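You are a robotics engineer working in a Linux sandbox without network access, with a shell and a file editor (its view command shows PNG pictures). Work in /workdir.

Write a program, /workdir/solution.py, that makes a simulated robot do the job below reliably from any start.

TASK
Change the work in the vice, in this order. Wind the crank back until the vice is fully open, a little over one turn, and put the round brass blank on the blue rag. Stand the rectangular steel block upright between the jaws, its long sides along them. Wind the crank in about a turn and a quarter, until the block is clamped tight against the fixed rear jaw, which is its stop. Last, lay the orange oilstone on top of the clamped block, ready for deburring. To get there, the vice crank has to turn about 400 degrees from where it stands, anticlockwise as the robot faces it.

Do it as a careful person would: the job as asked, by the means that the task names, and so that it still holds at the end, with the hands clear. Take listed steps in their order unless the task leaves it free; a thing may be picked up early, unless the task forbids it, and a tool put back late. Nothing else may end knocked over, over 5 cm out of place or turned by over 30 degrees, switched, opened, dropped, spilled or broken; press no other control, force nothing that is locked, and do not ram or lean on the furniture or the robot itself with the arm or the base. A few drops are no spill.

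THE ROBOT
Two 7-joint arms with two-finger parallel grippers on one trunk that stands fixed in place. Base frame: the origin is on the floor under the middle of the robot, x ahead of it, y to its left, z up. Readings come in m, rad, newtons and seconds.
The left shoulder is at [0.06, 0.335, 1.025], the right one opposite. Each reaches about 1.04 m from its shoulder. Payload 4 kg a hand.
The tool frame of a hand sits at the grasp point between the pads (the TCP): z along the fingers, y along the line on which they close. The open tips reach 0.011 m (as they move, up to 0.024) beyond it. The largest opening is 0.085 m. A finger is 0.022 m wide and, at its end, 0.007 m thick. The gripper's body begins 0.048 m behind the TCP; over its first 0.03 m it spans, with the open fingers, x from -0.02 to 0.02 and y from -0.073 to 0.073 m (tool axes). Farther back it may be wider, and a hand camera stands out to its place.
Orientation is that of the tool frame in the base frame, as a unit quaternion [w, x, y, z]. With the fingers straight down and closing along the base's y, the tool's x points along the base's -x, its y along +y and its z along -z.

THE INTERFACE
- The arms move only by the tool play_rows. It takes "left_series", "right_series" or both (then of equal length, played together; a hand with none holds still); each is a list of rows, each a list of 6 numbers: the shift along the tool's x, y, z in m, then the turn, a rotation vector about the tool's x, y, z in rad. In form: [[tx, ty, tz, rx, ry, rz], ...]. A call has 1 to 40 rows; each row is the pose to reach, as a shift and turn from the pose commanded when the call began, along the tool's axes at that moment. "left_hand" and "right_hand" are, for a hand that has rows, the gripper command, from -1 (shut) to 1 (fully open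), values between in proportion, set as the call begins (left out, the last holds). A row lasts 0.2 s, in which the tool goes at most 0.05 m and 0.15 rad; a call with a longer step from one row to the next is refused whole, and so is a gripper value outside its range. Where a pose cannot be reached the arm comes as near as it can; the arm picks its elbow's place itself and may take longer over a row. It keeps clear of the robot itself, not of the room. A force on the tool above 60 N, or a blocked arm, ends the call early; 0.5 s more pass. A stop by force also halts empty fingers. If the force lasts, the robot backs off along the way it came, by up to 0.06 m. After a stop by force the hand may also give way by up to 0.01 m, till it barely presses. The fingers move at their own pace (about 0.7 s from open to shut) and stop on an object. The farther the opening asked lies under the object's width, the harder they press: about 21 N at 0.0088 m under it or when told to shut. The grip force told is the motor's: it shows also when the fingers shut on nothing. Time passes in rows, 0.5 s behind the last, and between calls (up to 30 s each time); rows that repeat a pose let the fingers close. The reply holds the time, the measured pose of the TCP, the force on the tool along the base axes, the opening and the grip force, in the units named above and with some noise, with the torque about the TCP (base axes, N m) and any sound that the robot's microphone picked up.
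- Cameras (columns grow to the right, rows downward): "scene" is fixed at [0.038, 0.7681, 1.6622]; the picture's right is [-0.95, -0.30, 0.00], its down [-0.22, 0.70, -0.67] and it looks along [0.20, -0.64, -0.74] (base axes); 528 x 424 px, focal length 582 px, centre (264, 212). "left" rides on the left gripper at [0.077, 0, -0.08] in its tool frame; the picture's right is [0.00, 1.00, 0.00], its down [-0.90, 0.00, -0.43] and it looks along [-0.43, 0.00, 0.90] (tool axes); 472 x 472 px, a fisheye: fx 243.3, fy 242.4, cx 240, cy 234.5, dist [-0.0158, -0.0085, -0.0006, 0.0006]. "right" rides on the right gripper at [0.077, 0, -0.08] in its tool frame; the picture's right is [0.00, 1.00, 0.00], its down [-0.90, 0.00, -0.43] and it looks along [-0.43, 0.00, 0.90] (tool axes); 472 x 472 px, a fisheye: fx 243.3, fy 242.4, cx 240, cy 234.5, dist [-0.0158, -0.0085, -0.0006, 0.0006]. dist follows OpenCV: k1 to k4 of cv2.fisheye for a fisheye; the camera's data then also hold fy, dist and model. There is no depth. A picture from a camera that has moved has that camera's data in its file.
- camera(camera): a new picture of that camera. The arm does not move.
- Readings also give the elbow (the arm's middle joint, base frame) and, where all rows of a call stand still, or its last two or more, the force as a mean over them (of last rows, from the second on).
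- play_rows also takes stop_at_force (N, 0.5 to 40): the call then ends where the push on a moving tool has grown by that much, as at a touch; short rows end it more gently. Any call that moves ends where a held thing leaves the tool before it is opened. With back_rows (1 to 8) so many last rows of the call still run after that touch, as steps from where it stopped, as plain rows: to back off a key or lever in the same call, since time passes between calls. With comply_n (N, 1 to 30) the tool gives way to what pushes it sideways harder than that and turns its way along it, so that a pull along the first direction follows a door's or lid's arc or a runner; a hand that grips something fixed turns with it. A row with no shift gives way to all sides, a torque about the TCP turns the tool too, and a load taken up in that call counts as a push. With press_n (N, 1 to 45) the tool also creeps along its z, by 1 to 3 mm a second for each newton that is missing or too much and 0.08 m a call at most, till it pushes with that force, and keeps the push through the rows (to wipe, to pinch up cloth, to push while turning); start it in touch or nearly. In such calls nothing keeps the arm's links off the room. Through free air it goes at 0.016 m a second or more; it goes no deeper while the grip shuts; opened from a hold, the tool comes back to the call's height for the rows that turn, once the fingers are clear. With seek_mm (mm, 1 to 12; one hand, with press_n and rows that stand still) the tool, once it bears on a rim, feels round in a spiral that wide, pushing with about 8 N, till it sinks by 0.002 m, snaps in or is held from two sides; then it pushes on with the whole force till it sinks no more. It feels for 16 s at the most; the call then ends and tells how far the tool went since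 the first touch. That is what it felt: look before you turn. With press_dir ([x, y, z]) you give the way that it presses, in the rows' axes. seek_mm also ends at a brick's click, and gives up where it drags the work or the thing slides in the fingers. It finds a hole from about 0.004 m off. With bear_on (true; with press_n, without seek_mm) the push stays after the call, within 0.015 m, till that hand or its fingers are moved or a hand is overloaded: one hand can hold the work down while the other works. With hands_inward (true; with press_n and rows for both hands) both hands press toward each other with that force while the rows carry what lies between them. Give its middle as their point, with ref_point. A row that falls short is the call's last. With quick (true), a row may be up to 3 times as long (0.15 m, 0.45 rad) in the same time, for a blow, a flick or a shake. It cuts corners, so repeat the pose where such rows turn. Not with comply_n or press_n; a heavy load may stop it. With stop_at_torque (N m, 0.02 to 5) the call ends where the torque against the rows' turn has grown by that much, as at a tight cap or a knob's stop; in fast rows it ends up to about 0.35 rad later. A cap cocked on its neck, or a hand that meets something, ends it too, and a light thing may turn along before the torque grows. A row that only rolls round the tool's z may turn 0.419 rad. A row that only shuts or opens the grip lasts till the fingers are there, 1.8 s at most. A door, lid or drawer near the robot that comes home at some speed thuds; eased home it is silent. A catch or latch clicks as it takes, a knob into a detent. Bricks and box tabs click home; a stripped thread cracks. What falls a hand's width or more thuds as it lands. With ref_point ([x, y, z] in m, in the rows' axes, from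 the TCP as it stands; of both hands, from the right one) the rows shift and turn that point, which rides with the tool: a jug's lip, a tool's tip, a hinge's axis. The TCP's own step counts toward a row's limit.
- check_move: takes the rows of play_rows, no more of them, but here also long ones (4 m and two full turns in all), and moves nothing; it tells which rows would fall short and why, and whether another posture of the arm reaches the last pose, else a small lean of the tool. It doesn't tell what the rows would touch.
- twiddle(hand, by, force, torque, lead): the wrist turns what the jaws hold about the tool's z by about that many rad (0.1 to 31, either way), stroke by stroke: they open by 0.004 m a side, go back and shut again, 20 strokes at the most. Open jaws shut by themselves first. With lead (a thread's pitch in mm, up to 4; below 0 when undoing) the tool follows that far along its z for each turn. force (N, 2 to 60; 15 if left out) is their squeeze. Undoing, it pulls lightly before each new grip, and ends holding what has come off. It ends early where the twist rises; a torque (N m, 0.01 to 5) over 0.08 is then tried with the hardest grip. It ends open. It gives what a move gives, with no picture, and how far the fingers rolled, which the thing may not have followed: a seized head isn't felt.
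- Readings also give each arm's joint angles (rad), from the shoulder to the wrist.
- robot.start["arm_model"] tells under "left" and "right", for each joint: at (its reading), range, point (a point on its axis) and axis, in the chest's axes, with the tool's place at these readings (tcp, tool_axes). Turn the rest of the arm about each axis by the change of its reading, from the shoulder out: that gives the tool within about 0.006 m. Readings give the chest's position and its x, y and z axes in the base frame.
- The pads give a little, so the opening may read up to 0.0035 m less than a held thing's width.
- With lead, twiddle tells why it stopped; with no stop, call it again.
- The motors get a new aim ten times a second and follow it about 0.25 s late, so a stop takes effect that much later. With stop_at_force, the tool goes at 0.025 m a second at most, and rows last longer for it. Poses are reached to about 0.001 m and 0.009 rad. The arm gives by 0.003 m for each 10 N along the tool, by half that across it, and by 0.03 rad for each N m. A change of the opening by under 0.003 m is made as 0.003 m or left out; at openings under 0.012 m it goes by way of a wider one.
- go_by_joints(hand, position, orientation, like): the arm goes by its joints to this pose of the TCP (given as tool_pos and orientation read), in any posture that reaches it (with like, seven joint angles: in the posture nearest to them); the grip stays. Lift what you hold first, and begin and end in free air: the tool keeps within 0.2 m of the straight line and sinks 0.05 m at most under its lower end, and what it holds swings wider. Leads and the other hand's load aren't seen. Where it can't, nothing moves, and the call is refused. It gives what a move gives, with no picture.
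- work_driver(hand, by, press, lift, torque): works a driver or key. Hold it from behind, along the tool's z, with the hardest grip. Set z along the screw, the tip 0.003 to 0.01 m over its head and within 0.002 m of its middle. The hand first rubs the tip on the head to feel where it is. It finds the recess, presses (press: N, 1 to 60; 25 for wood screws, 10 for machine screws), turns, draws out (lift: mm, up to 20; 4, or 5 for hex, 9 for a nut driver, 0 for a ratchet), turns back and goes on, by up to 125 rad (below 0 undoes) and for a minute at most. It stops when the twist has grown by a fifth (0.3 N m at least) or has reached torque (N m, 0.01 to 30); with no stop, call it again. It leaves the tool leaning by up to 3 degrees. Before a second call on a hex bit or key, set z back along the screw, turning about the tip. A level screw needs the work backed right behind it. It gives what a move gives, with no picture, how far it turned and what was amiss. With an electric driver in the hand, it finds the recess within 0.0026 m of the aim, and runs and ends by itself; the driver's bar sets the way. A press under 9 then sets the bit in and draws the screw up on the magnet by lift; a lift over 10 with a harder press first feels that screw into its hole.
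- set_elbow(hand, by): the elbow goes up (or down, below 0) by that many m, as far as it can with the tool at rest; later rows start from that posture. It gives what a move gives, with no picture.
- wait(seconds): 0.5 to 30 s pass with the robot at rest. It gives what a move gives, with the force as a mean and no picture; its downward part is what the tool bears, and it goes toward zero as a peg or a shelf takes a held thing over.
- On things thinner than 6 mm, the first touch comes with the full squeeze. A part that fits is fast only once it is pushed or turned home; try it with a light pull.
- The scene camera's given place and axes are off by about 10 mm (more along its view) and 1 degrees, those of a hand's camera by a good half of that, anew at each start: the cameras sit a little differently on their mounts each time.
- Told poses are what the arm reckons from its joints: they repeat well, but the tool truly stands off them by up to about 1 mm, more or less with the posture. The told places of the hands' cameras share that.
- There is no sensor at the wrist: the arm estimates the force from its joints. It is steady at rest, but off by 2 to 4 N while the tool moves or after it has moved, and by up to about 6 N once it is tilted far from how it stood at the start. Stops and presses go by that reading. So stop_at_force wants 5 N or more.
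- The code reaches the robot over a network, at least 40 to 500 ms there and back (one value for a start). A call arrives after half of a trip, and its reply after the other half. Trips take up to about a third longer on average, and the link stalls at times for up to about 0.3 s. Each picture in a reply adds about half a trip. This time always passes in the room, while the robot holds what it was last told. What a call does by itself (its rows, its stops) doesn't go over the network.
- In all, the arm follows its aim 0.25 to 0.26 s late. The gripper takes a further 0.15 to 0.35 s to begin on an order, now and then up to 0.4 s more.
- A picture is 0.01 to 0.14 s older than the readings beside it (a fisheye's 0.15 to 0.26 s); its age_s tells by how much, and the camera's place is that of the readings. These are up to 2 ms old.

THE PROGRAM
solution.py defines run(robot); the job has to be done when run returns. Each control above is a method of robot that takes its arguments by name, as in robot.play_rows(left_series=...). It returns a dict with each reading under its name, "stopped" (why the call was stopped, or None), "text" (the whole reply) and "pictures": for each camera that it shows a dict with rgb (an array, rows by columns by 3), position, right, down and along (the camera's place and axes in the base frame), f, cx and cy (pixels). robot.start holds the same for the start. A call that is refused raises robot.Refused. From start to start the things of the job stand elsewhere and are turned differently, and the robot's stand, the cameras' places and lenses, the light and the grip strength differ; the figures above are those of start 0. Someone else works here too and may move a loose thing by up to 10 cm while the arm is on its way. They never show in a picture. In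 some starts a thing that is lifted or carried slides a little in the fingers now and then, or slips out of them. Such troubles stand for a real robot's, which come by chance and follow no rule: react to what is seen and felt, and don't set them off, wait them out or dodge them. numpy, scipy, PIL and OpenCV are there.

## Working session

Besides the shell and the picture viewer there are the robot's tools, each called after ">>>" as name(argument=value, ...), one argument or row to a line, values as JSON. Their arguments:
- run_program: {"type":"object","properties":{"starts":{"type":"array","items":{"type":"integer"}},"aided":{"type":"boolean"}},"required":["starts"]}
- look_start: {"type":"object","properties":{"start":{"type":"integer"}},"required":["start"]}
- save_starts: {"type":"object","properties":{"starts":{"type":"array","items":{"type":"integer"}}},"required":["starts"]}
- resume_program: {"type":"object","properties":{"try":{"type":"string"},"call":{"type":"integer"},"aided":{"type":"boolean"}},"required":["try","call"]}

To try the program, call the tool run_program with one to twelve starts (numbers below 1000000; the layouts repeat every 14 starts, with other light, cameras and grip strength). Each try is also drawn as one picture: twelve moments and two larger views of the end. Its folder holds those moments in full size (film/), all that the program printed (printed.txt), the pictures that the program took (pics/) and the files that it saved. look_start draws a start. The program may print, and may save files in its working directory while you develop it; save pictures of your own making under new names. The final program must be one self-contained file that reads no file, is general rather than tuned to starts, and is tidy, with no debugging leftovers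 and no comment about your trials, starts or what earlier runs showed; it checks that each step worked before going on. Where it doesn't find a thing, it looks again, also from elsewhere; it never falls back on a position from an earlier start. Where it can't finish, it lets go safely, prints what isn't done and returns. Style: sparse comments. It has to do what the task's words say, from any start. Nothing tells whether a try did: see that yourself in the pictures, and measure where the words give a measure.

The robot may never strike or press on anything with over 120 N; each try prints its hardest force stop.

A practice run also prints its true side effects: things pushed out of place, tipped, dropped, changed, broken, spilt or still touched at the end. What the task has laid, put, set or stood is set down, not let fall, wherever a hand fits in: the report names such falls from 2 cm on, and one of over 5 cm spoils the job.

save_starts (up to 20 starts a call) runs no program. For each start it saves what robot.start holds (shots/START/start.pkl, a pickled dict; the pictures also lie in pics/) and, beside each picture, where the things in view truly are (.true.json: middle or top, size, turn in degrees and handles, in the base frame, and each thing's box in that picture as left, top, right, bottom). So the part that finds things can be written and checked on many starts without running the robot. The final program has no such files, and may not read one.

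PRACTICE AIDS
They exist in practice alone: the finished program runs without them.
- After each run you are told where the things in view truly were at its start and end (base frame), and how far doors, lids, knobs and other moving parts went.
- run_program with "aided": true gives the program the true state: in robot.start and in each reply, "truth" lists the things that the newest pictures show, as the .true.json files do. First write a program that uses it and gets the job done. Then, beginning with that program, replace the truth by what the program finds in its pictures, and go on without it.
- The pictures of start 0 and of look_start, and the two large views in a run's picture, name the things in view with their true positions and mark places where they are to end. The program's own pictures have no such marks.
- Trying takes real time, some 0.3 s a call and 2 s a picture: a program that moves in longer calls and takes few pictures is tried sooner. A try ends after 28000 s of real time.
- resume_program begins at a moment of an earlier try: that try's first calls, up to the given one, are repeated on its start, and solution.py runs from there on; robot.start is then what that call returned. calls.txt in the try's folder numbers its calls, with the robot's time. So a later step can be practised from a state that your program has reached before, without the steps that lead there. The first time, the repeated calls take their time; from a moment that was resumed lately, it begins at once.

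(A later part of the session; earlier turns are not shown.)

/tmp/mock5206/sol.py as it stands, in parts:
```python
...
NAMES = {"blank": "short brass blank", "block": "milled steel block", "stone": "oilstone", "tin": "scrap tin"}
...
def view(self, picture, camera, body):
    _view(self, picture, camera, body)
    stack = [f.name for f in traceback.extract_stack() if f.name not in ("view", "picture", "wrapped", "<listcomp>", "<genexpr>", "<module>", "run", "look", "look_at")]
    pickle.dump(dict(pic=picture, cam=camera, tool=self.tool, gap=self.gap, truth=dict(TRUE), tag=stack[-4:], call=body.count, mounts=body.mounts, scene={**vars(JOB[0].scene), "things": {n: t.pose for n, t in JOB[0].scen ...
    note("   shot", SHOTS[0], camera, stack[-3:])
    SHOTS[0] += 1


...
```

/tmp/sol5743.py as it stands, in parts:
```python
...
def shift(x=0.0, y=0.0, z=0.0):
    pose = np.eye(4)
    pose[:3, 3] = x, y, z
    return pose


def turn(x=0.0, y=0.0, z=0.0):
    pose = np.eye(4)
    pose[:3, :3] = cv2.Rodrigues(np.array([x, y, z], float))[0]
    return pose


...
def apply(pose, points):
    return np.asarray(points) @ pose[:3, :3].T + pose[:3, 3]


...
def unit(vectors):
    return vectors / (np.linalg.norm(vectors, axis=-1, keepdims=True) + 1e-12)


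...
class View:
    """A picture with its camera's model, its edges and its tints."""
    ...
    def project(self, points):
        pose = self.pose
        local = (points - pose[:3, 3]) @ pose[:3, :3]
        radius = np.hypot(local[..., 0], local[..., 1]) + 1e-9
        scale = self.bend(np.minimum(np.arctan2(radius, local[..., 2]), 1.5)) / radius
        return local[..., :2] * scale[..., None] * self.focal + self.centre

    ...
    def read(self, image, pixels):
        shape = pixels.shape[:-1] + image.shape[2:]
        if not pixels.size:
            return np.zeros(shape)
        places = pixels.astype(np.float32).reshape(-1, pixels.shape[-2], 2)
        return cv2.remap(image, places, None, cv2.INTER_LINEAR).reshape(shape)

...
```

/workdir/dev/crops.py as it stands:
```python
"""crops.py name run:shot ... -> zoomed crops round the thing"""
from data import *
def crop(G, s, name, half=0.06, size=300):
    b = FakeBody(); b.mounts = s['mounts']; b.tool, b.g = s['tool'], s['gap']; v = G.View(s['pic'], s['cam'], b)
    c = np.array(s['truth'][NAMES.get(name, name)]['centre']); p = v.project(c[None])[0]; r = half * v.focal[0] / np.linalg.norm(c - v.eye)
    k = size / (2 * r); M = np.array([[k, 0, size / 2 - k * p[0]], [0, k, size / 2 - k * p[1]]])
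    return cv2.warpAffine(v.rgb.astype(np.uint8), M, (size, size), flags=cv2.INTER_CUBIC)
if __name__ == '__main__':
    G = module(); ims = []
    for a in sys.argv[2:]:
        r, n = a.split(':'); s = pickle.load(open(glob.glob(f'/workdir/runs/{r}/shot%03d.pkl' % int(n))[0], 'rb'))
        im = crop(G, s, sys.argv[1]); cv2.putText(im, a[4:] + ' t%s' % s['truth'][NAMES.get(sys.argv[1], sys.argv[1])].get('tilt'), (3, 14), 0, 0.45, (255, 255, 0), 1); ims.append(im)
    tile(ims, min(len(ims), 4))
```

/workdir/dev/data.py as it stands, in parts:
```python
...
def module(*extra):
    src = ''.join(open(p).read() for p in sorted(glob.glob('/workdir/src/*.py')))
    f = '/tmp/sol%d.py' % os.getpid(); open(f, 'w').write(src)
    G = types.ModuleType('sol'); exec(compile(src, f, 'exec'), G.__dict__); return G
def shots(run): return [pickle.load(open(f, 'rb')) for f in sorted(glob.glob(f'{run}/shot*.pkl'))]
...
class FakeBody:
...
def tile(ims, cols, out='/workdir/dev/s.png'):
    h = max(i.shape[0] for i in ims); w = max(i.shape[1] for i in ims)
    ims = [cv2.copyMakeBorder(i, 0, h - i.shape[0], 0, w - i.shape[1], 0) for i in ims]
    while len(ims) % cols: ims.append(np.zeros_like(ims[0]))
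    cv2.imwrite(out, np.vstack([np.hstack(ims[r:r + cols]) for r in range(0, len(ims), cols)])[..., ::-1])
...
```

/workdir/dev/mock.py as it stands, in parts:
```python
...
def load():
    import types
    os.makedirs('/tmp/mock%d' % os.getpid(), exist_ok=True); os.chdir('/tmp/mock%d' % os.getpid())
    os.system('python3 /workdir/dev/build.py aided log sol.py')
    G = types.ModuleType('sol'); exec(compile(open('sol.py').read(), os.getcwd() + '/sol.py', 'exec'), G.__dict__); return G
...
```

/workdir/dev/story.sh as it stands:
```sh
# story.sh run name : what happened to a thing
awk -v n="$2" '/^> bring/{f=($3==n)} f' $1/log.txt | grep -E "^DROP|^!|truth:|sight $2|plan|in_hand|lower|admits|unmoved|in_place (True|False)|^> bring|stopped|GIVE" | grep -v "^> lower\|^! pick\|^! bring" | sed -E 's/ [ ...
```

View /workdir/dev/s.png

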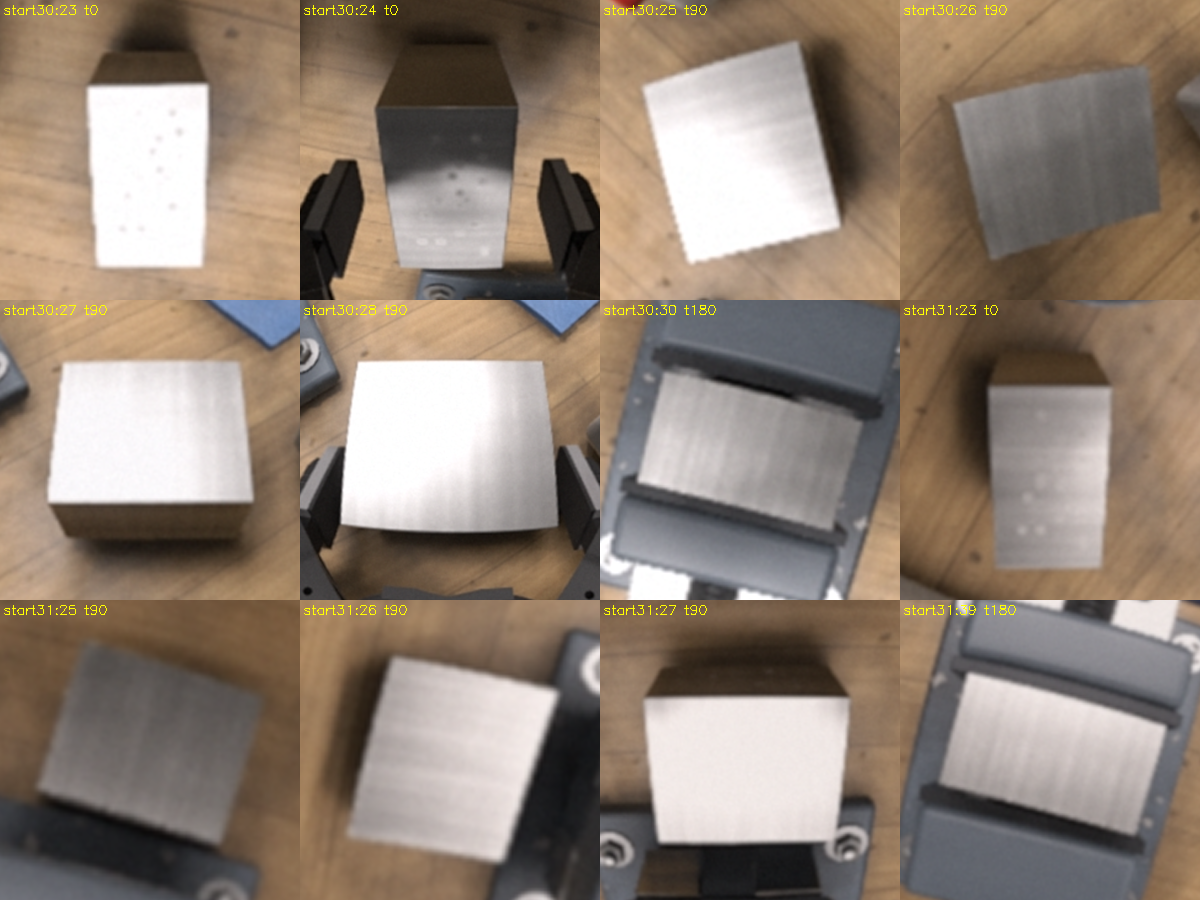

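```bash
cd /workdir && for r in 32 33 36 37; do echo "== $r"; bash dev/story.sh runs/015_start$r block 125 | uniq | grep -v "admits True\|unmoved True" | awk '/DROP/{f=1} f' | head -42; done
```

```text
== 32
DROP block 8 14 [103.  57. 141.]
   truth: block [0.605, -0.072, 0.998] -72.0 -> [0.668, -0.072, 0.88] -69.0 90
> bring block
   sight block 2 [167, 57, 20] yaw 111 zz 0.00 ERR [0.4, -0.2, -0.7] 0.3 m 54 e 0.71 t 0.95
   plan None
   plan right 0.06 open 0.084 tilt [0. 0.] dz 0.0074 way 14 cost 0.00
   sight block 1 [166, 57, 20] yaw 111 zz 0.00 ERR [-0.9, -0.2, -0.7] 0.3 m 31 e 0.61 t 0.96
   plan None
   plan right 0.06 open 0.084 tilt [0. 0.] dz 0.0074 way 14 cost 0.00
   sight block 1 None None
   truth: block [0.667, -0.073, 0.88] -69.0 -> [0.486, 0.032, 0.907] 0.0 90
   in_hand kept [-15, 163, 48] yaw 180 zz -0.00 ERR [0.2, 0.5, 0.2] -0.1
   truth: block [0.486, 0.031, 0.907] 0.0 -> [0.486, 0.032, 0.888] 0.0 90
   truth: block [0.486, 0.032, 0.888] 0.0 -> [0.486, 0.031, 0.884] 0.0 90
203 506.6  {'right': 36, 'stop_at_force': 12} p [0.4859, 0.0316, 0.8913] F [0.5, -0.4, -7.7] gap 0.0599 23.7 STOP 8 (right ha
   lower True
   sight block 1 [-14, 159, 25] yaw 180 zz 0.00 ERR [0.6, -1.0, 1.9] -0.1 m 30 e 0.74 t 0.94
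   in_place False
   sight block 3 [-15, 160, 25] yaw 179 zz 0.00 ERR [0.1, -0.7, 1.9] -0.7 m 59 e 0.54 t 0.96
   in_place False
> bring block
   sight block 2 [-15, 160, 25] yaw 179 zz 0.00 ERR [-0.4, -0.3, 1.9] -0.5 m 41 e 0.58 t 0.92
   plan right 0.07 open 0.085 tilt [43. 50.] dz 0.0144 way 22 cost 5.44
   sight block 1 None None
   sight block 1 [-15, 160, 25] yaw 180 zz 0.00 ERR [-0.2, -0.2, 1.9] 0.1 m 36 e 0.83 t 0.92
   plan right 0.07 open 0.085 tilt [43. 50.] dz 0.0144 way 22 cost 5.44
   sight block 1 None None
   sight block 1 [-15, 160, 25] yaw 180 zz 0.00 ERR [-0.1, -0.1, 1.9] 0.1 m 34 e 0.81 t 0.92
   plan right 0.07 open 0.085 tilt [43. 50.] dz 0.0144 way 22 cost 5.44
   sight block 1 [-14, 161, 25] yaw 180 zz 0.00 ERR [0.5, 0.6, 1.9] -0.1 m 25 e 0.57 t 0.74
   plan right 0.07 open 0.085 tilt [43. 50.] dz 0.0144 way 22 cost 5.44
   sight block 1 None None
! take the block is not in the fingers
> bring block
   sight block 2 [-15, 160, 20] yaw -0 zz 0.00 ERR [0.5, -0.7, -2.7] -0.0 m 29 e 0.51 t 0.93
   plan right 0.07 open 0.085 tilt [43. 50.] dz 0.0142 way 22 cost 5.44
   sight block 1 None None
   sight block 1 [-14, 160, 20] yaw -1 zz 0.00 ERR [0.8, -0.4, -2.7] -0.3 m 21 e 0.62 t 0.91
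   plan right 0.07 open 0.085 tilt [43. 50.] dz 0.0142 way 22 cost 5.44
   sight block 1 None None
   sight block 1 [-16, 160, 20] yaw 0 zz 0.00 ERR [-0.6, -0.1, -2.7] 0.7 m 22 e 0.62 t 0.92
   plan right 0.07 open 0.085 tilt [43. 50.] dz 0.0142 way 22 cost 5.44
== 33
DROP block 9 15 [108.  41. 143.]
   truth: blue rag [0.669, 0.081, 0.863] None -> [0.672, 0.083, 0.865] None None
   truth: block [0.581, -0.142, 1.003] 82.0 -> [0.633, -0.266, 0.882] -6.0 94
   truth: oilstone [0.616, -0.121, 0.872] -130.0 -> [0.659, -0.067, 0.872] -127.0 0
   truth: scrap tin [0.636, -0.325, 0.89] -135.0 -> [0.635, -0.338, 0.89] -135.0 0
> bring block
   sight block 2 None None
   sight block 3 [235, -9, 20] yaw 40 zz 0.00 ERR [1.0, -0.0, -2.1] 0.9 m 24 e 0.58 t 0.90
   plan right 0.07 open 0.085 tilt [30. 60.] dz 0.0039 way 23 cost 3.14
   sight block 1 None None
   sight block 1 [466, -126, 30] yaw 149 zz 1.00 ERR [232.0, -116.2, 7.9] -70.0 m 15 e 0.48 t 0.81
   plan None
! hover the block is out of reach
> bring block
   sight block 2 None None
   sight block 3 None None
   sight block 4 None None
   sight block 3 [233, -9, 20] yaw 39 zz 0.00 ERR [-0.4, 0.3, -2.1] 0.2 m 27 e 0.60 t 0.94
   plan right 0.07 open 0.085 tilt [30. 60.] dz 0.0039 way 23 cost 3.14
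   sight block 1 None None
   sight block 1 [229, -4, 35] yaw -140 zz 0.00 ERR [-4.2, 5.3, 12.9] 0.4 m 13 e 0.54 t 0.92
   plan None
   plan right 0.06 open 0.084 tilt [0. 0.] dz 0.0224 way 21 cost 0.00
   sight block 1 None None
   sight block 1 [229, -3, 35] yaw -140 zz 0.00 ERR [-4.7, 6.1, 12.9] 0.5 m 11 e 0.49 t 0.96
   plan None
   plan right 0.06 open 0.084 tilt [0. 0.] dz 0.0224 way 21 cost 0.00
   sight block 1 None None
   sight block 1 [229, -3, 35] yaw -140 zz 0.00 ERR [-4.8, 6.4, 12.9] 0.6 m 11 e 0.49 t 0.96
   plan None
   plan right 0.06 open 0.084 tilt [0. 0.] dz 0.0224 way 21 cost 0.00
   sight block 1 None None
   sight block 1 [229, -3, 35] yaw -140 zz 0.00 ERR [-4.6, 6.2, 12.9] 0.7 m 11 e 0.49 t 0.96
   plan None
   plan right 0.06 open 0.084 tilt [0. 0.] dz 0.0224 way 21 cost 0.00
   sight block 1 None None
   sight block 1 [229, -3, 35] yaw -140 zz 0.00 ERR [-4.7, 6.3, 12.9] 0.5 m 11 e 0.49 t 0.96
   plan None
   plan right 0.06 open 0.084 tilt [0. 0.] dz 0.0224 way 21 cost 0.00
   sight block 1 None None
   sight block 1 [229, -3, 35] yaw -140 zz 0.00 ERR [-4.7, 6.3, 12.9] 0.7 m 11 e 0.49 t 0.96
! hover the block does not keep still
== 36
DROP block 7 15 [134.  59. 123.]
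   truth: block [0.536, 0.228, 0.983] -95.0 -> [0.541, 0.19, 0.88] -101.0 90
> bring block
   sight block 2 [139, 20, 20] yaw 79 zz 0.00 ERR [0.5, -0.3, -0.2] -0.2 m 64 e 0.72 t 0.88
   plan None
   plan left 0.06 open 0.072 tilt [9. 0.] dz 0.0184 way 17 cost 1.40
   sight block 1 [139, 20, 20] yaw 79 zz 0.00 ERR [0.6, 0.4, -0.2] -0.2 m 37 e 0.68 t 0.96
   plan None
   plan left 0.06 open 0.072 tilt [9. 0.] dz 0.0184 way 17 cost 1.40
   sight block 1 [139, 21, 20] yaw 78 zz 0.00 ERR [1.0, 0.7, -0.2] -0.6 m 15 e 0.49 t 0.89
   truth: block [0.541, 0.19, 0.88] -101.0 -> [0.534, 0.189, 0.88] -97.0 90
227 580.3  {'left': 17} p [0.5422, 0.1909, 0.9841] F [-0.7, -1.0, 2.1] gap 0.0 16.0 STOP 7 (left hand): the held thing left t
! convey the block is not in the fingers
> bring block
   sight block 2 [132, 19, 20] yaw 82 zz 0.00 ERR [0.4, 0.3, -0.2] -1.0 m 68 e 0.73 t 0.96
   plan None
   plan left 0.07 open 0.085 tilt [0. 0.] dz 0.0047 way 18 cost 1.60
   sight block 1 [131, 20, 20] yaw 83 zz 0.00 ERR [0.1, 0.6, -0.2] -0.2 m 42 e 0.72 t 0.96
   plan None
   plan left 0.07 open 0.085 tilt [0. 0.] dz 0.0047 way 18 cost 1.60
   sight block 1 [130, 18, 20] yaw 83 zz 0.00 ERR [-1.3, -1.4, -0.2] -0.1 m 12 e 0.46 t 0.92
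   truth: block [0.534, 0.189, 0.88] -97.0 -> [0.388, 0.332, 0.92] -90.0 90
   in_hand [-0.0, -0.0, -2.3] pitch -0.7 [-15, 162, 62] yaw 90 zz -0.01 ERR [0.1, -0.2, 2.0] 0.2
   truth: block [0.387, 0.333, 0.918] -90.0 -> [0.387, 0.332, 0.886] -90.0 90
   truth: block [0.387, 0.332, 0.886] -90.0 -> [0.387, 0.332, 0.88] -90.0 90
250 684.8  {'left': 36, 'stop_at_force': 12} p [0.3871, 0.3323, 0.8847] F [-1.3, -0.8, -9.9] gap 0.07 20.5 STOP 8 (left hand)
   lower True
   sight block 1 [-15, 162, 22] yaw 90 zz -0.01 ERR [-0.2, 0.5, 2.3] -0.4 m 38 e 0.84 t 0.96
   in_place False
   sight block 3 [-15, 163, 20] yaw 90 zz 0.00 ERR [-0.5, 0.7, -0.2] -0.4 m 126 e 0.73 t 0.98
   in_place False
> bring block
   sight block 2 [-15, 163, 20] yaw 90 zz 0.00 ERR [-0.2, 0.8, -0.2] -0.4 m 94 e 0.81 t 0.98
   plan None
   plan left 0.06 open 0.084 tilt [0. 0.] dz 0.0074 way 6 cost 0.00
   sight block 1 [-15, 163, 20] yaw 90 zz 0.00 ERR [-0.3, 1.1, -0.2] -0.2 m 41 e 0.72 t 0.94
   plan None
   plan left 0.06 open 0.084 tilt [0. 0.] dz 0.0074 way 6 cost 0.00
   sight block 1 [-11, 158, 20] yaw -0 zz 0.00 ERR [3.6, -3.7, -0.2] 89.6 m 16 e 0.49 t 0.92
   truth: block [0.387, 0.332, 0.88] -90.0 -> [0.467, 0.331, 0.907] -90.0 90
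   in_hand [0.5, 0.0, -2.5] pitch -0.6 [64, 162, 50] yaw 90 zz 0.00 ERR [0.2, 0.7, 1.9] -0.2
   truth: block [0.467, 0.331, 0.908] -90.0 -> [0.468, 0.332, 0.905] -90.0 90
== 37
DROP block 13 21 [ 72.  27. 149.]
   truth: block [0.475, -0.124, 1.009] 176.0 -> [0.526, -0.228, 0.88] -124.0 90
> bring block
   sight block 2 [182, -9, 20] yaw 101 zz 0.00 ERR [0.6, 0.8, 0.2] -0.1 m 61 e 0.72 t 0.81
   plan right 0.07 open 0.085 tilt [34. 60.] dz 0.0147 way 18 cost 5.08
   sight block 1 [181, -10, 20] yaw 101 zz 0.00 ERR [-0.8, -0.2, 0.2] 0.0 m 50 e 0.71 t 0.96
   plan right 0.07 open 0.085 tilt [34. 60.] dz 0.0147 way 18 cost 5.08
   sight block 1 [181, -10, 20] yaw 101 zz 0.00 ERR [-1.1, 0.1, 0.2] 0.5 m 12 e 0.48 t 0.96
! take the block is not in the fingers
> bring block
   sight block 2 [181, -10, 20] yaw 101 zz 0.00 ERR [-0.3, 0.5, 0.2] 0.3 m 65 e 0.77 t 0.82
   plan right 0.07 open 0.085 tilt [34. 60.] dz 0.0147 way 18 cost 5.08
   sight block 1 [180, -10, 20] yaw 101 zz 0.00 ERR [-1.2, 0.3, 0.2] 0.1 m 43 e 0.66 t 0.95
   plan right 0.07 open 0.085 tilt [34. 60.] dz 0.0147 way 18 cost 5.08
   sight block 1 [181, -10, 20] yaw 101 zz 0.00 ERR [-1.0, 0.6, 0.2] 0.6 m 13 e 0.50 t 0.96
! take the block is not in the fingers
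> bring block
   sight block 2 [181, -9, 20] yaw 101 zz 0.00 ERR [-1.2, 0.3, 0.2] 0.3 m 75 e 0.75 t 0.88
   plan right 0.07 open 0.085 tilt [34. 60.] dz 0.0147 way 18 cost 5.08
   sight block 1 [181, -9, 20] yaw 101 zz 0.00 ERR [-1.9, -0.0, 0.2] -0.2 m 46 e 0.68 t 0.95
   plan None
   plan right 0.06 open 0.084 tilt [0. 0.] dz 0.0074 way 18 cost 0.00
   sight block 1 [181, -8, 20] yaw 101 zz 0.00 ERR [-1.1, 1.2, 0.2] 0.5 m 43 e 0.76 t 0.89
   plan right 0.07 open 0.085 tilt [34. 60.] dz 0.0147 way 18 cost 5.08
   sight block 1 [181, -10, 20] yaw 101 zz 0.00 ERR [-1.6, -0.2, 0.2] 0.1 m 46 e 0.68 t 0.96
   plan right 0.07 open 0.085 tilt [34. 60.] dz 0.0147 way 18 cost 5.08
   sight block 1 [180, -10, 20] yaw 102 zz 0.00 ERR [-1.9, -0.2, 0.2] 1.5 m 12 e 0.48 t 0.95
! take the block is not in the fingers
GIVE UP block
```

```bash
cd /workdir && for r in 37 32; do grep -B7 "^! take" runs/015_start$r/log.txt | head -7 | cut -c1-150; done; grep -B8 "left the tool" runs/015_start36/log.txt | cut -c1-150; for r in 010_start2 010_start7; do grep -B1 "left the tool" runs/$r/log.txt | cut -c1-170; done; for r in 29 36; do echo == $r; bash dev/story.sh runs/015_start$r blank 125 | uniq | grep -v "admits True\|unmoved True" | awk '/DROP/{f=1} f' | head -24; done
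```

```text
184 477.3  {'right': 19, 'stop_at_force': 8} p [0.5092, -0.2189, 0.8949] F [1.9, 0.0, 0.4] gap 0.0852 0.1 crank 0.9  
185 478.5 wait {'seconds': 0.5} crank 0.9  
186 478.5 camera {'camera': 'right'} crank 0.9  
   shot 28 right ['bring', 'pick_and_place', 'take']
   sight block 1 [181, -10, 20] yaw 101 zz 0.00 ERR [-1.1, 0.1, 0.2] 0.5 m 12 e 0.48 t 0.96 3.0s
   unmoved True 3.0s
187 484.4  {'right': 1, 'right_hand': -1.0} p [0.5088, -0.2189, 0.8952] F [2.8, 0.2, 2.3] gap 0.0764 39.5 crank 0.9  
247 720.4  {'right': 18, 'stop_at_force': 8} p [0.4848, 0.0495, 0.8988] F [-2.5, -1.1, -0.1] gap 0.0851 0.1 crank 0.4  
248 721.5 wait {'seconds': 0.5} crank 0.4  
249 721.5 camera {'camera': 'right'} crank 0.4  
   shot 44 right ['bring', 'pick_and_place', 'take']
   sight block 1 None None 3.4s
   unmoved True 3.4s
250 726.7  {'right': 1, 'right_hand': -1.0} p [0.4843, 0.0494, 0.8979] F [-2.2, -1.0, -0.3] gap 0.077 23.8 crank 0.4  
224 573.7 wait {'seconds': 0.5} crank 0.5  
225 573.7 camera {'camera': 'left'} crank 0.5  
   shot 39 left ['bring', 'pick_and_place', 'take']
   sight block 1 [139, 21, 20] yaw 78 zz 0.00 ERR [1.0, 0.7, -0.2] -0.6 m 15 e 0.49 t 0.89 2.7s
   unmoved True 2.8s
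226 578.4  {'left': 1, 'left_hand': -1.0} p [0.5425, 0.1901, 0.8982] F [-0.4, -1.0, 1.5] gap 0.0624 20.8 crank 0.5  
> convey block
   truth: milled steel block [0.541, 0.19, 0.88] -101.0 -> [0.534, 0.189, 0.88] -97.0 90
227 580.3  {'left': 17} p [0.5422, 0.1909, 0.9841] F [-0.7, -1.0, 2.1] gap 0.0 16.0 crank 0.5 stopped in row 7 (left hand): the held thing left the to
   truth: steel offcut [0.561, -0.308, 0.871] -135.0 -> [0.583, -0.33, 0.869] -135.0 0
110 226.6 play_rows {'right_series': 17} p [0.4338, -0.0695, 0.9902] F [0.1, 0.5, 0.1] gap 0.0 crank 0.1 stopped in row 5 (right hand): the held thing left the tool; the 
--
   truth: steel offcut [0.583, -0.33, 0.869] -135.0 -> [0.553, -0.338, 0.868] -135.0 0
146 278.0 play_rows {'right_series': 17} p [0.5296, -0.1488, 1.0327] F [0.2, 1.4, -0.5] gap 0.0 crank 0.1 stopped in row 9 (right hand): the held thing left the tool; the
   truth: steel offcut [0.664, 0.229, 0.871] -90.0 -> [0.696, 0.229, 0.869] -90.0 0
113 255.1 play_rows {'left_series': 17} p [0.4105, 0.3986, 0.9624] F [0.4, -2.2, -1.1] gap 0.02 crank 0.5 stopped in row 10 (left hand): the held thing left the tool; the
--
> stroke right 0.87 30
215 478.7 play_rows {'right_series': 15, 'stop_at_force': 30} p [0.2309, 0.2045, 0.8517] F [-1.8, 0.0, 1.0] gap 0.0164 crank 459.4 stopped in row 8 (right hand): the held
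== 29
DROP blank 6 17 [  3.  60. 131.]
   truth: blank [0.486, -0.089, 0.991] 138.0 -> [0.499, -0.057, 0.886] 164.0 74
   truth: oilstone [0.525, -0.061, 0.872] 124.0 -> [0.555, -0.045, 0.872] 101.0 0
   truth: blank [0.499, -0.057, 0.886] 164.0 -> [0.517, -0.062, 0.88] 164.0 90
   truth: oilstone [0.555, -0.045, 0.872] 101.0 -> [0.559, -0.044, 0.872] 103.0 0
> bring blank
   sight blank 2 None None
   sight blank 3 None None
   sight blank 4 None None
   sight blank 3 None None
   sight blank 4 None None
   sight blank 5 None None
   sight blank 6 None None
   sight blank 7 None None
! search the blank is not to be seen
! locate the blank is not to be seen
> bring blank
   sight blank 2 None None
   sight blank 3 None None
   sight blank 4 None None
   sight blank 3 None None
   sight blank 4 None None
   sight blank 5 None None
   sight blank 6 None None
== 36
DROP blank 5 17 [  2.  42. 123.]
   truth: blank [0.406, 0.211, 0.982] -176.0 -> [0.409, 0.39, 0.882] 117.0 91
   truth: blue rag [0.416, 0.43, 0.863] None -> [0.418, 0.448, 0.866] None None
> bring blank
   sight blank 2 [7, 223, 20] yaw 177 zz 1.00 ERR [0.4, 2.8, -2.2] 44.0 m 40 e 0.75 t 0.70
   plan left 0.05 open 0.074 tilt [0. 0.] dz 0.0096 way 5 cost 0.00
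   sight blank 1 [5, 221, 20] yaw -3 zz 1.00 ERR [-1.4, 0.7, -2.2] 43.7 m 19 e 0.69 t 0.57
   plan left 0.05 open 0.074 tilt [0. 0.] dz 0.0096 way 5 cost 0.00
   sight blank 1 [8, 220, 20] yaw 175 zz 1.00 ERR [1.5, 0.3, -2.2] 42.3 m 24 e 0.72 t 0.72
   plan left 0.05 open 0.074 tilt [0. 0.] dz 0.0096 way 5 cost 0.00
   sight blank 1 [5, 221, 20] yaw -4 zz 1.00 ERR [-1.6, 0.9, -2.2] 43.2 m 19 e 0.71 t 0.58
   plan left 0.05 open 0.074 tilt [0. 0.] dz 0.0096 way 5 cost 0.00
   sight blank 1 [8, 220, 20] yaw 175 zz 1.00 ERR [1.8, 0.1, -2.2] 42.1 m 23 e 0.71 t 0.72
   plan left 0.05 open 0.074 tilt [0. 0.] dz 0.0096 way 5 cost 0.00
   sight blank 1 [5, 221, 20] yaw -4 zz 1.00 ERR [-1.6, 0.9, -2.2] 43.2 m 19 e 0.71 t 0.57
   plan left 0.05 open 0.074 tilt [0. 0.] dz 0.0096 way 5 cost 0.00
   sight blank 1 [8, 220, 20] yaw 175 zz 1.00 ERR [1.6, 0.2, -2.2] 42.3 m 24 e 0.72 t 0.72
! hover the blank does not keep still
> bring blank
   sight blank 2 [6, 221, 20] yaw 176 zz 1.00 ERR [-0.1, 1.1, -2.2] 43.0 m 47 e 0.70 t 0.75
   plan left 0.05 open 0.074 tilt [0. 0.] dz 0.0096 way 5 cost 0.00
   sight blank 1 [5, 221, 20] yaw 176 zz 1.00 ERR [-1.3, 0.9, -2.2] 43.2 m 18 e 0.70 t 0.55
   plan left 0.05 open 0.074 tilt [0. 0.] dz 0.0096 way 5 cost 0.00
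   sight blank 1 None None
```

```bash
cd /workdir && for x in "29 blank" "30 stone" "35 block" "40 block" "28 blank" "33 block"; do set -- $x; echo -n "$x: "; awk -v n=$2 '/^> bring/{f=($3==n)} f&&/^DROP/{g=1} f&&g' runs/015_start$1/log.txt | grep "   shot" | head -6 | awk '{printf "%s:%s ", $2, $NF}' | tr -d "']"; echo; done
```

```text
29 blank: 16:locate 17:locate 18:locate 19:locate 20:search 21:search 
30 stone: 34:locate 35:locate 36:hover 37:locate 38:locate 39:hover 
35 block: 24:locate 25:locate 26:locate 27:locate 28:search 29:search 
40 block: 24:locate 25:locate 26:locate 27:locate 28:search 29:search 
28 blank: 16:locate 17:locate 18:locate 19:locate 20:search 21:search 
33 block: 25:locate 26:locate 27:locate 28:hover 29:locate 30:locate 
```

```bash
cd /workdir/dev && cat > /tmp/c2.py <<'E'
import sys; sys.path.insert(0,'/workdir/dev')
from crops import *
G=module(); ims=[]
for a in sys.argv[1:]:
    name,r,ns=a.split(':')
    for n in ns.split(','):
        s=pickle.load(open(glob.glob(f'/workdir/runs/{r}/shot%03d.pkl'%int(n))[0],'rb'))
        im=crop(G,s,name,0.1); cv2.putText(im,f'{r[4:]}:{n} t%s'%s['truth'][NAMES[name]].get('tilt'),(3,14),0,0.45,(255,255,0),1); ims.append(im)
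tile(ims,4)
E
python3 /tmp/c2.py blank:015_start29:16,17 blank:015_start28:16,17 stone:015_start30:34,35 block:015_start35:24,25 block:015_start40:24,25 block:015_start33:25,28; bash story.sh ../runs/015_start28 blank | awk '/DROP/{f=1} f' | uniq | head -24;  bash story.sh ../runs/015_start30 stone | awk '/DROP/{f=1} f' | uniq | head -9
```

```text
DROP blank 5 17 [  2.  42. 123.]
   truth: blank [0.355, 0.212, 0.982] -179.0 -> [0.348, 0.228, 0.929] -114.0 71
> bring blank
   sight blank 2 None None
   sight blank 3 None None
   sight blank 4 None None
   sight blank 3 None None
   sight blank 4 None None
   sight blank 5 None None
   sight blank 6 None None
   sight blank 7 None None
! search the blank is not to be seen
! locate the blank is not to be seen
> bring blank
   sight blank 2 None None
   sight blank 3 None None
   sight blank 4 None None
   sight blank 3 None None
   sight blank 4 [1, 53, 65] yaw 69 zz 1.00 ERR [4.4, -3.8, -4.2] 3.1 m 17 e 0.45 t 0.64
   plan left 0.04 open 0.064 tilt [0. 0.] dz 0.0222 way 16 cost 1.52
   sight blank 1 None None
   sight blank 2 None None
   sight blank 3 None None
   sight blank 4 None None
DROP stone 13 19 [ 58. -39. 144.]
   truth: oilstone [0.418, -0.161, 1.004] 8.0 -> [0.416, -0.149, 0.957] 18.0 0
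> bring stone
   sight stone 2 [47, -32, 97] yaw 64 zz 1.00 ERR [-0.4, -0.2, 0.0] 0.7 m 69 e 0.73 t 0.91
   plan right 0.028 open 0.04 tilt [0. 0.] dz 0.0155 way 8 cost 0.88
   sight stone 1 [47, -32, 97] yaw 63 zz 1.00 ERR [-0.5, -0.2, 0.0] 0.4 m 47 e 0.78 t 0.93
   plan right 0.028 open 0.04 tilt [0. 0.] dz 0.0155 way 8 cost 0.88
268 629.6  {'right': 18, 'stop_at_force': 8} p [0.4285, -0.1448, 0.9816] F [-1.3, 0.5, 2.2] gap 0.0405 0.1 STOP 18 (right hand): the force o
! take the hand met something on its way to the stone
```

View /workdir/dev/s.png

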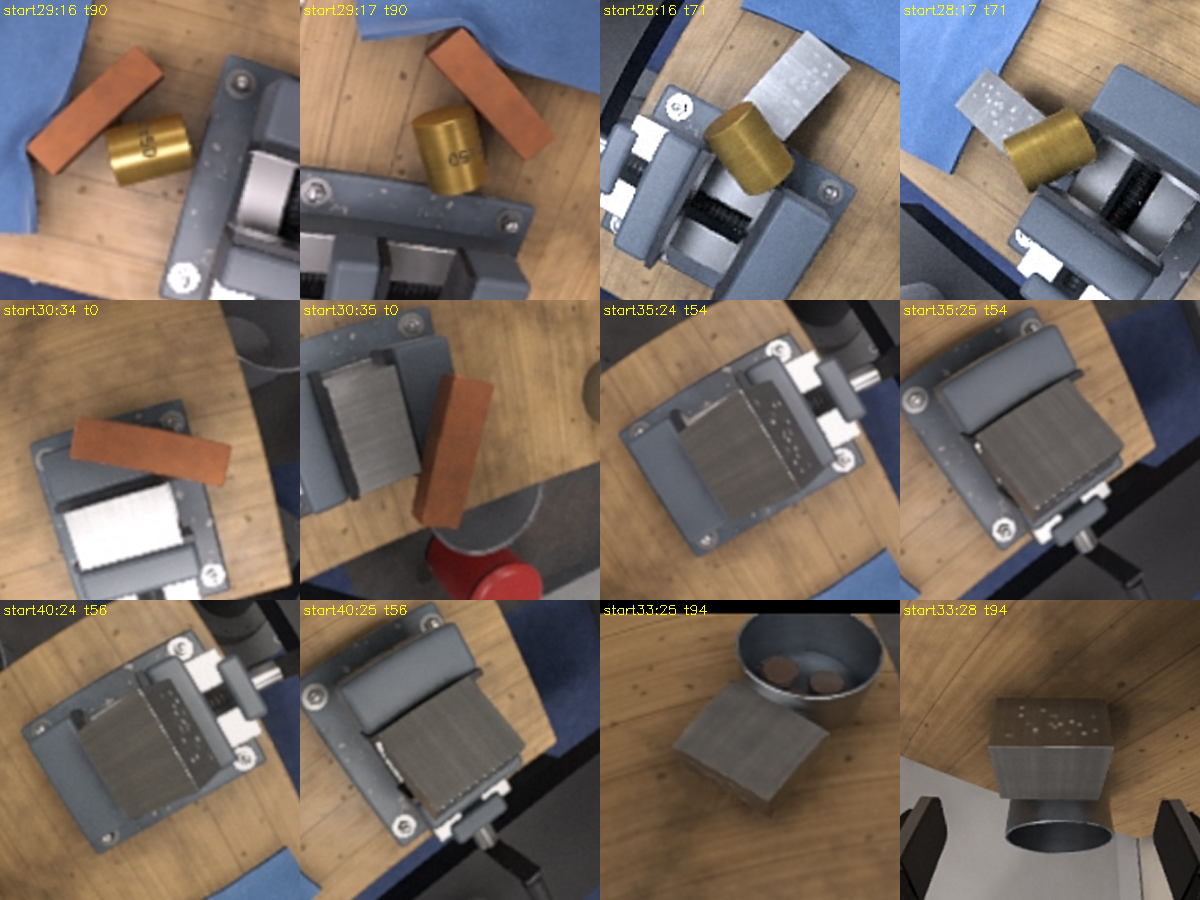

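```bash
cd /workdir/dev && cat > t_burr.py <<'E'
from data import *
G=module()
def specks(view, pose, size):
    """pose: face's frame (z out), size: (a,b)"""
    a,b=[np.arange(-s/2+0.004,s/2-0.0039,0.0007) for s in size]
    pts=G.apply(pose,np.dstack(np.meshgrid(a,b,[0.0]))); pix=view.project(pts)
    if view.read(view.clear,pix).min()<0.99: return None
    patch=np.log(view.read(view.rgb,pix).mean(2)+30).astype(np.float32)
    p=cv2.GaussianBlur(patch,(0,0),1.3)
    xx,yy,xy=[cv2.Sobel(p,-1,*o)/4 for o in ((2,0),(0,2),(1,1))]
    blob=np.abs(xx+yy)/2-np.hypot((xx-yy)/2,xy)
    blob=blob[3:-3,3:-3]
    pk=np.sort(blob[(blob==cv2.dilate(blob,np.ones((5,5))))])[::-1]
    return pk[5]*1e3, np.median(np.abs(blob))*1e3, pk[min(30,len(pk)-1)]*1e3, patch
out=[]
for r in sorted(glob.glob('/workdir/runs/01[345]_*')):
    for i,s in enumerate(shots(r)):
        t=s['truth'].get('milled steel block')
        if s['cam']=='scene' or not t or s['tag'][-1] not in('locate','hover','search') or t['centre'][2]>0.94: continue
        if t['centre'][2]>0.93 and s['truth'].get('oilstone',{'centre':[0,0,0]})['centre'][2]>0.95: continue
        b=FakeBody(); b.mounts=s['mounts']; b.tool,b.g=s['tool'],s['gap']
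        c=np.array(t['centre'])
        if np.linalg.norm(c-s['pic']['position'])>0.3: continue
        v=G.View(s['pic'],s['cam'],b); P=G.shift(*c)@G.turn(z=np.radians(t['yaw'])); faces=[]
        if t['tilt']<3: faces=[('top',P@G.shift(z=0.03),(0.07,0.04))]+[('wall',P@G.turn(x=k*np.pi/2)@G.shift(z=0.02),(0.07,0.04)) for k in (1,-1) if c[2]<0.9]
        elif t['tilt']>177: faces=[('bottom',P@G.shift(z=0.03),(0.07,0.04))]
        elif abs(t['tilt']-90)<5 and c[2]<0.885: faces=[('side',P@G.shift(z=0.02),(0.07,0.04))]+[('end%d'%k,P@G.turn(x=k*np.pi/2)@G.shift(z=0.03),(0.07,0.04)) for k in (1,-1)]
        for kind,F,size in faces:
            d=v.eye-F[:3,3]; cos=G.unit(d)@F[:3,2]
            if cos>0.3:
                x=specks(v,F,size)
                if x: out.append((r[-11:],i,kind,cos,np.linalg.norm(d),*x))
pickle.dump(out,open('/tmp/burr.pkl','wb'))
for kind in ('top','bottom','side','wall'):
    a=np.array([o[3:8] for o in out if o[2]==kind]); print(kind,len(a),'peak',np.percentile(a[:,2],[0,5,25,50,75,95,100]).round(1),'ratio',np.percentile(a[:,2]/a[:,4],[0,5,25,50,75,95,100]).round(1))
for o in out:
    if o[2].startswith('end'): print(o[0][-2:],o[1],o[2],'cos %.2f d %.2f pk %.1f r %.1f'%(o[3],o[4],o[5],o[5]/o[7]),end=' | ')
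E
OMP_NUM_THREADS=1 python3 t_burr.py 2>&1 | cut -c1-3500
```

```text
top 151 peak [ 0.7  3.7  5.7  9.9 22.7 30.3 43.6] ratio [ 1.5  2.   2.8  4.1  6.4  9.  13.8]
bottom 4 peak [2.2 2.2 2.2 2.3 2.4 2.8 2.9] ratio [1.5 1.5 1.5 1.5 1.5 1.6 1.6]
side 65 peak [0.9 1.3 2.3 3.  3.6 4.1 4.6] ratio [1.3 1.4 1.4 1.5 1.6 1.8 2.1]
wall 27 peak [0.9 1.1 1.6 2.2 3.6 4.9 5.6] ratio [1.4 1.4 1.5 1.6 1.6 1.8 1.9]
30 27 end1 cos 0.34 d 0.19 pk 3.9 r 1.8 | 31 33 end-1 cos 0.42 d 0.20 pk 6.3 r 3.9 | 31 36 end-1 cos 0.80 d 0.17 pk 3.4 r 1.2 | 33 28 end-1 cos 0.77 d 0.18 pk 51.7 r 10.3 | 33 30 end1 cos 0.59 d 0.28 pk 6.9 r 2.3 | 33 50 end-1 cos 0.41 d 0.22 pk 20.0 r 4.8 | 
```

```bash
cd /workdir/dev && python3 - <<'E'
from data import *
out=pickle.load(open('/tmp/burr.pkl','rb'))
low=sorted([o for o in out if o[2]=='top'],key=lambda o:o[5]/o[7])[:24]; ims=[]
for o in low:
    p=np.exp(o[8])-30; im=cv2.resize(np.dstack([p]*3).clip(0,255).astype(np.uint8),None,fx=2.2,fy=2.2,interpolation=cv2.INTER_CUBIC)
    cv2.putText(im,'%s:%d d%.2f r%.1f'%(o[0][-2:],o[1],o[4],o[5]/o[7]),(2,12),0,0.4,(255,0,0),1); ims.append(im)
tile(ims,6)
for lo,hi in((0,0.18),(0.18,0.22),(0.22,0.3)):
    a=np.array([o[5]/o[7] for o in out if o[2]=='top' and lo<o[4]<=hi]); print(lo,hi,len(a),np.percentile(a,[0,10,25,50]).round(1))
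E
```

```text
0 0.18 7 [2.  2.3 3.  4.1]
0.18 0.22 84 [1.7 2.3 2.6 3.4]
0.22 0.3 60 [1.5 2.6 3.1 5.4]
```

View /workdir/dev/s.png

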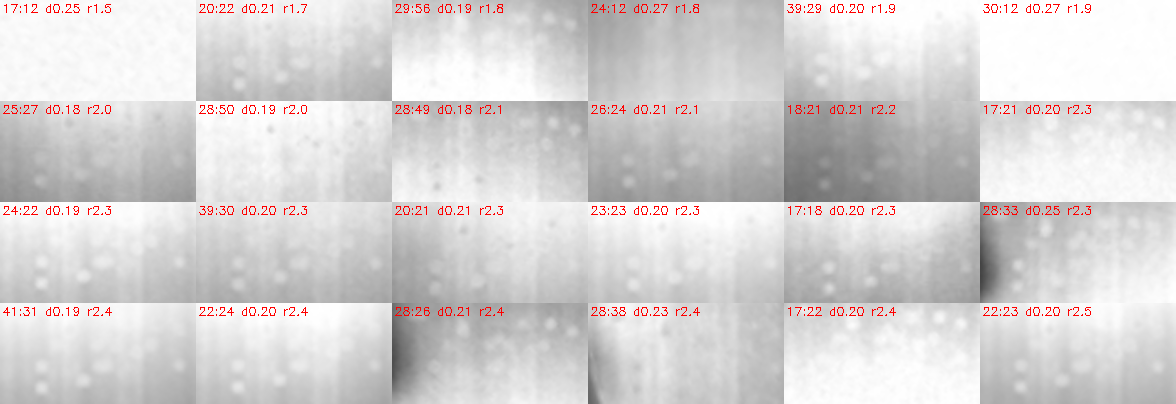

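```bash
cd /workdir/dev && python3 - <<'E'
from data import *
out=pickle.load(open('/tmp/burr.pkl','rb'))
def score(patch,sig,k1,k2):
    p=cv2.GaussianBlur(patch,(0,0),sig)
    xx,yy,xy=[cv2.Sobel(p,-1,*o) for o in ((2,0),(0,2),(1,1))]
    blob=(np.abs(xx+yy)/2-np.hypot((xx-yy)/2,xy))[3:-3,3:-3]
    pk=np.sort(blob[(blob==cv2.dilate(blob,np.ones((5,5))))])[::-1]
    return pk[k1]/pk[min(k2,len(pk)-1)] if k2 else pk[k1]/np.percentile(np.maximum(blob,0),k2 or 85)
for sig in (1.3,1.6,2.0):
  for k1,k2 in ((5,30),(4,22),(6,40),(5,0)):
    top=np.array([score(o[8],sig,k1,k2) for o in out if o[2]=='top']); neg=np.array([score(o[8],sig,k1,k2) for o in out if o[2] in('side','bottom','wall')])
    cos=np.array([o[3] for o in out if o[2]=='top'])
    print(sig,k1,k2,'neg max %.2f p95 %.2f'%(neg.max(),np.percentile(neg,95)),'top above max: %.2f'%np.mean(top>neg.max()),'>1.2max %.2f'%np.mean(top>1.2*neg.max()),'oblique %.2f (%d)'%(np.mean(top[cos<0.9]>1.2*neg.max()),np.sum(cos<0.9)),[round(score(o[8],sig,k1,k2),1) for o in out if o[2].startswith('end')])
E
```

```text
1.3 5 30 neg max 2.07 p95 1.80 top above max: 0.94 >1.2max 0.85 oblique 0.88 (41) [np.float32(1.8), np.float32(3.9), np.float32(1.2), np.float32(10.3), np.float32(2.3), np.float32(4.8)]
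1.3 4 22 neg max 1.71 p95 1.64 top above max: 0.98 >1.2max 0.92 oblique 0.93 (41) [np.float32(1.5), np.float32(3.4), np.float32(1.2), np.float32(7.5), np.float32(2.5), np.float32(3.8)]
1.3 6 40 neg max 2.60 p95 2.00 top above max: 0.85 >1.2max 0.75 oblique 0.73 (41) [np.float32(2.1), np.float32(4.3), np.float32(1.4), np.float32(12.4), np.float32(2.5), np.float32(7.5)]
1.3 5 0 neg max 5.26 p95 4.16 top above max: 0.87 >1.2max 0.74 oblique 0.80 (41) [np.float32(3.6), np.float32(7.5), np.float32(3.0), np.float32(30.2), np.float32(5.3), np.float32(11.1)]
1.6 5 30 neg max 2.23 p95 1.92 top above max: 0.95 >1.2max 0.85 oblique 0.88 (41) [np.float32(2.1), np.float32(2.9), np.float32(1.5), np.float32(10.2), np.float32(3.2), np.float32(4.9)]
1.6 4 22 neg max 2.01 p95 1.76 top above max: 0.95 >1.2max 0.83 oblique 0.88 (41) [np.float32(1.9), np.float32(3.3), np.float32(1.5), np.float32(6.4), np.float32(3.2), np.float32(3.7)]
1.6 6 40 neg max 3.18 p95 2.29 top above max: 0.80 >1.2max 0.65 oblique 0.63 (41) [np.float32(2.5), np.float32(3.1), np.float32(1.6), np.float32(12.6), np.float32(2.4), np.float32(8.0)]
1.6 5 0 neg max 5.16 p95 3.98 top above max: 0.86 >1.2max 0.72 oblique 0.76 (41) [np.float32(3.4), np.float32(5.1), np.float32(3.1), np.float32(27.2), np.float32(6.0), np.float32(10.6)]
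2.0 5 30 neg max 3.61 p95 2.27 top above max: 0.64 >1.2max 0.52 oblique 0.61 (41) [np.float32(2.5), np.float32(2.0), np.float32(1.9), np.float32(8.4), np.float32(3.5), np.float32(5.9)]
2.0 4 22 neg max 2.43 p95 1.98 top above max: 0.89 >1.2max 0.69 oblique 0.76 (41) [np.float32(2.0), np.float32(2.3), np.float32(1.7), np.float32(5.4), np.float32(3.6), np.float32(4.2)]
2.0 6 40 neg max 4.91 p95 2.92 top above max: 0.54 >1.2max 0.46 oblique 0.51 (41) [np.float32(3.2), np.float32(2.5), np.float32(1.9), np.float32(12.1), np.float32(3.2), np.float32(8.4)]
2.0 5 0 neg max 6.04 p95 3.83 top above max: 0.66 >1.2max 0.52 oblique 0.61 (41) [np.float32(3.4), np.float32(3.0), np.float32(2.9), np.float32(18.6), np.float32(5.7), np.float32(9.1)]
```

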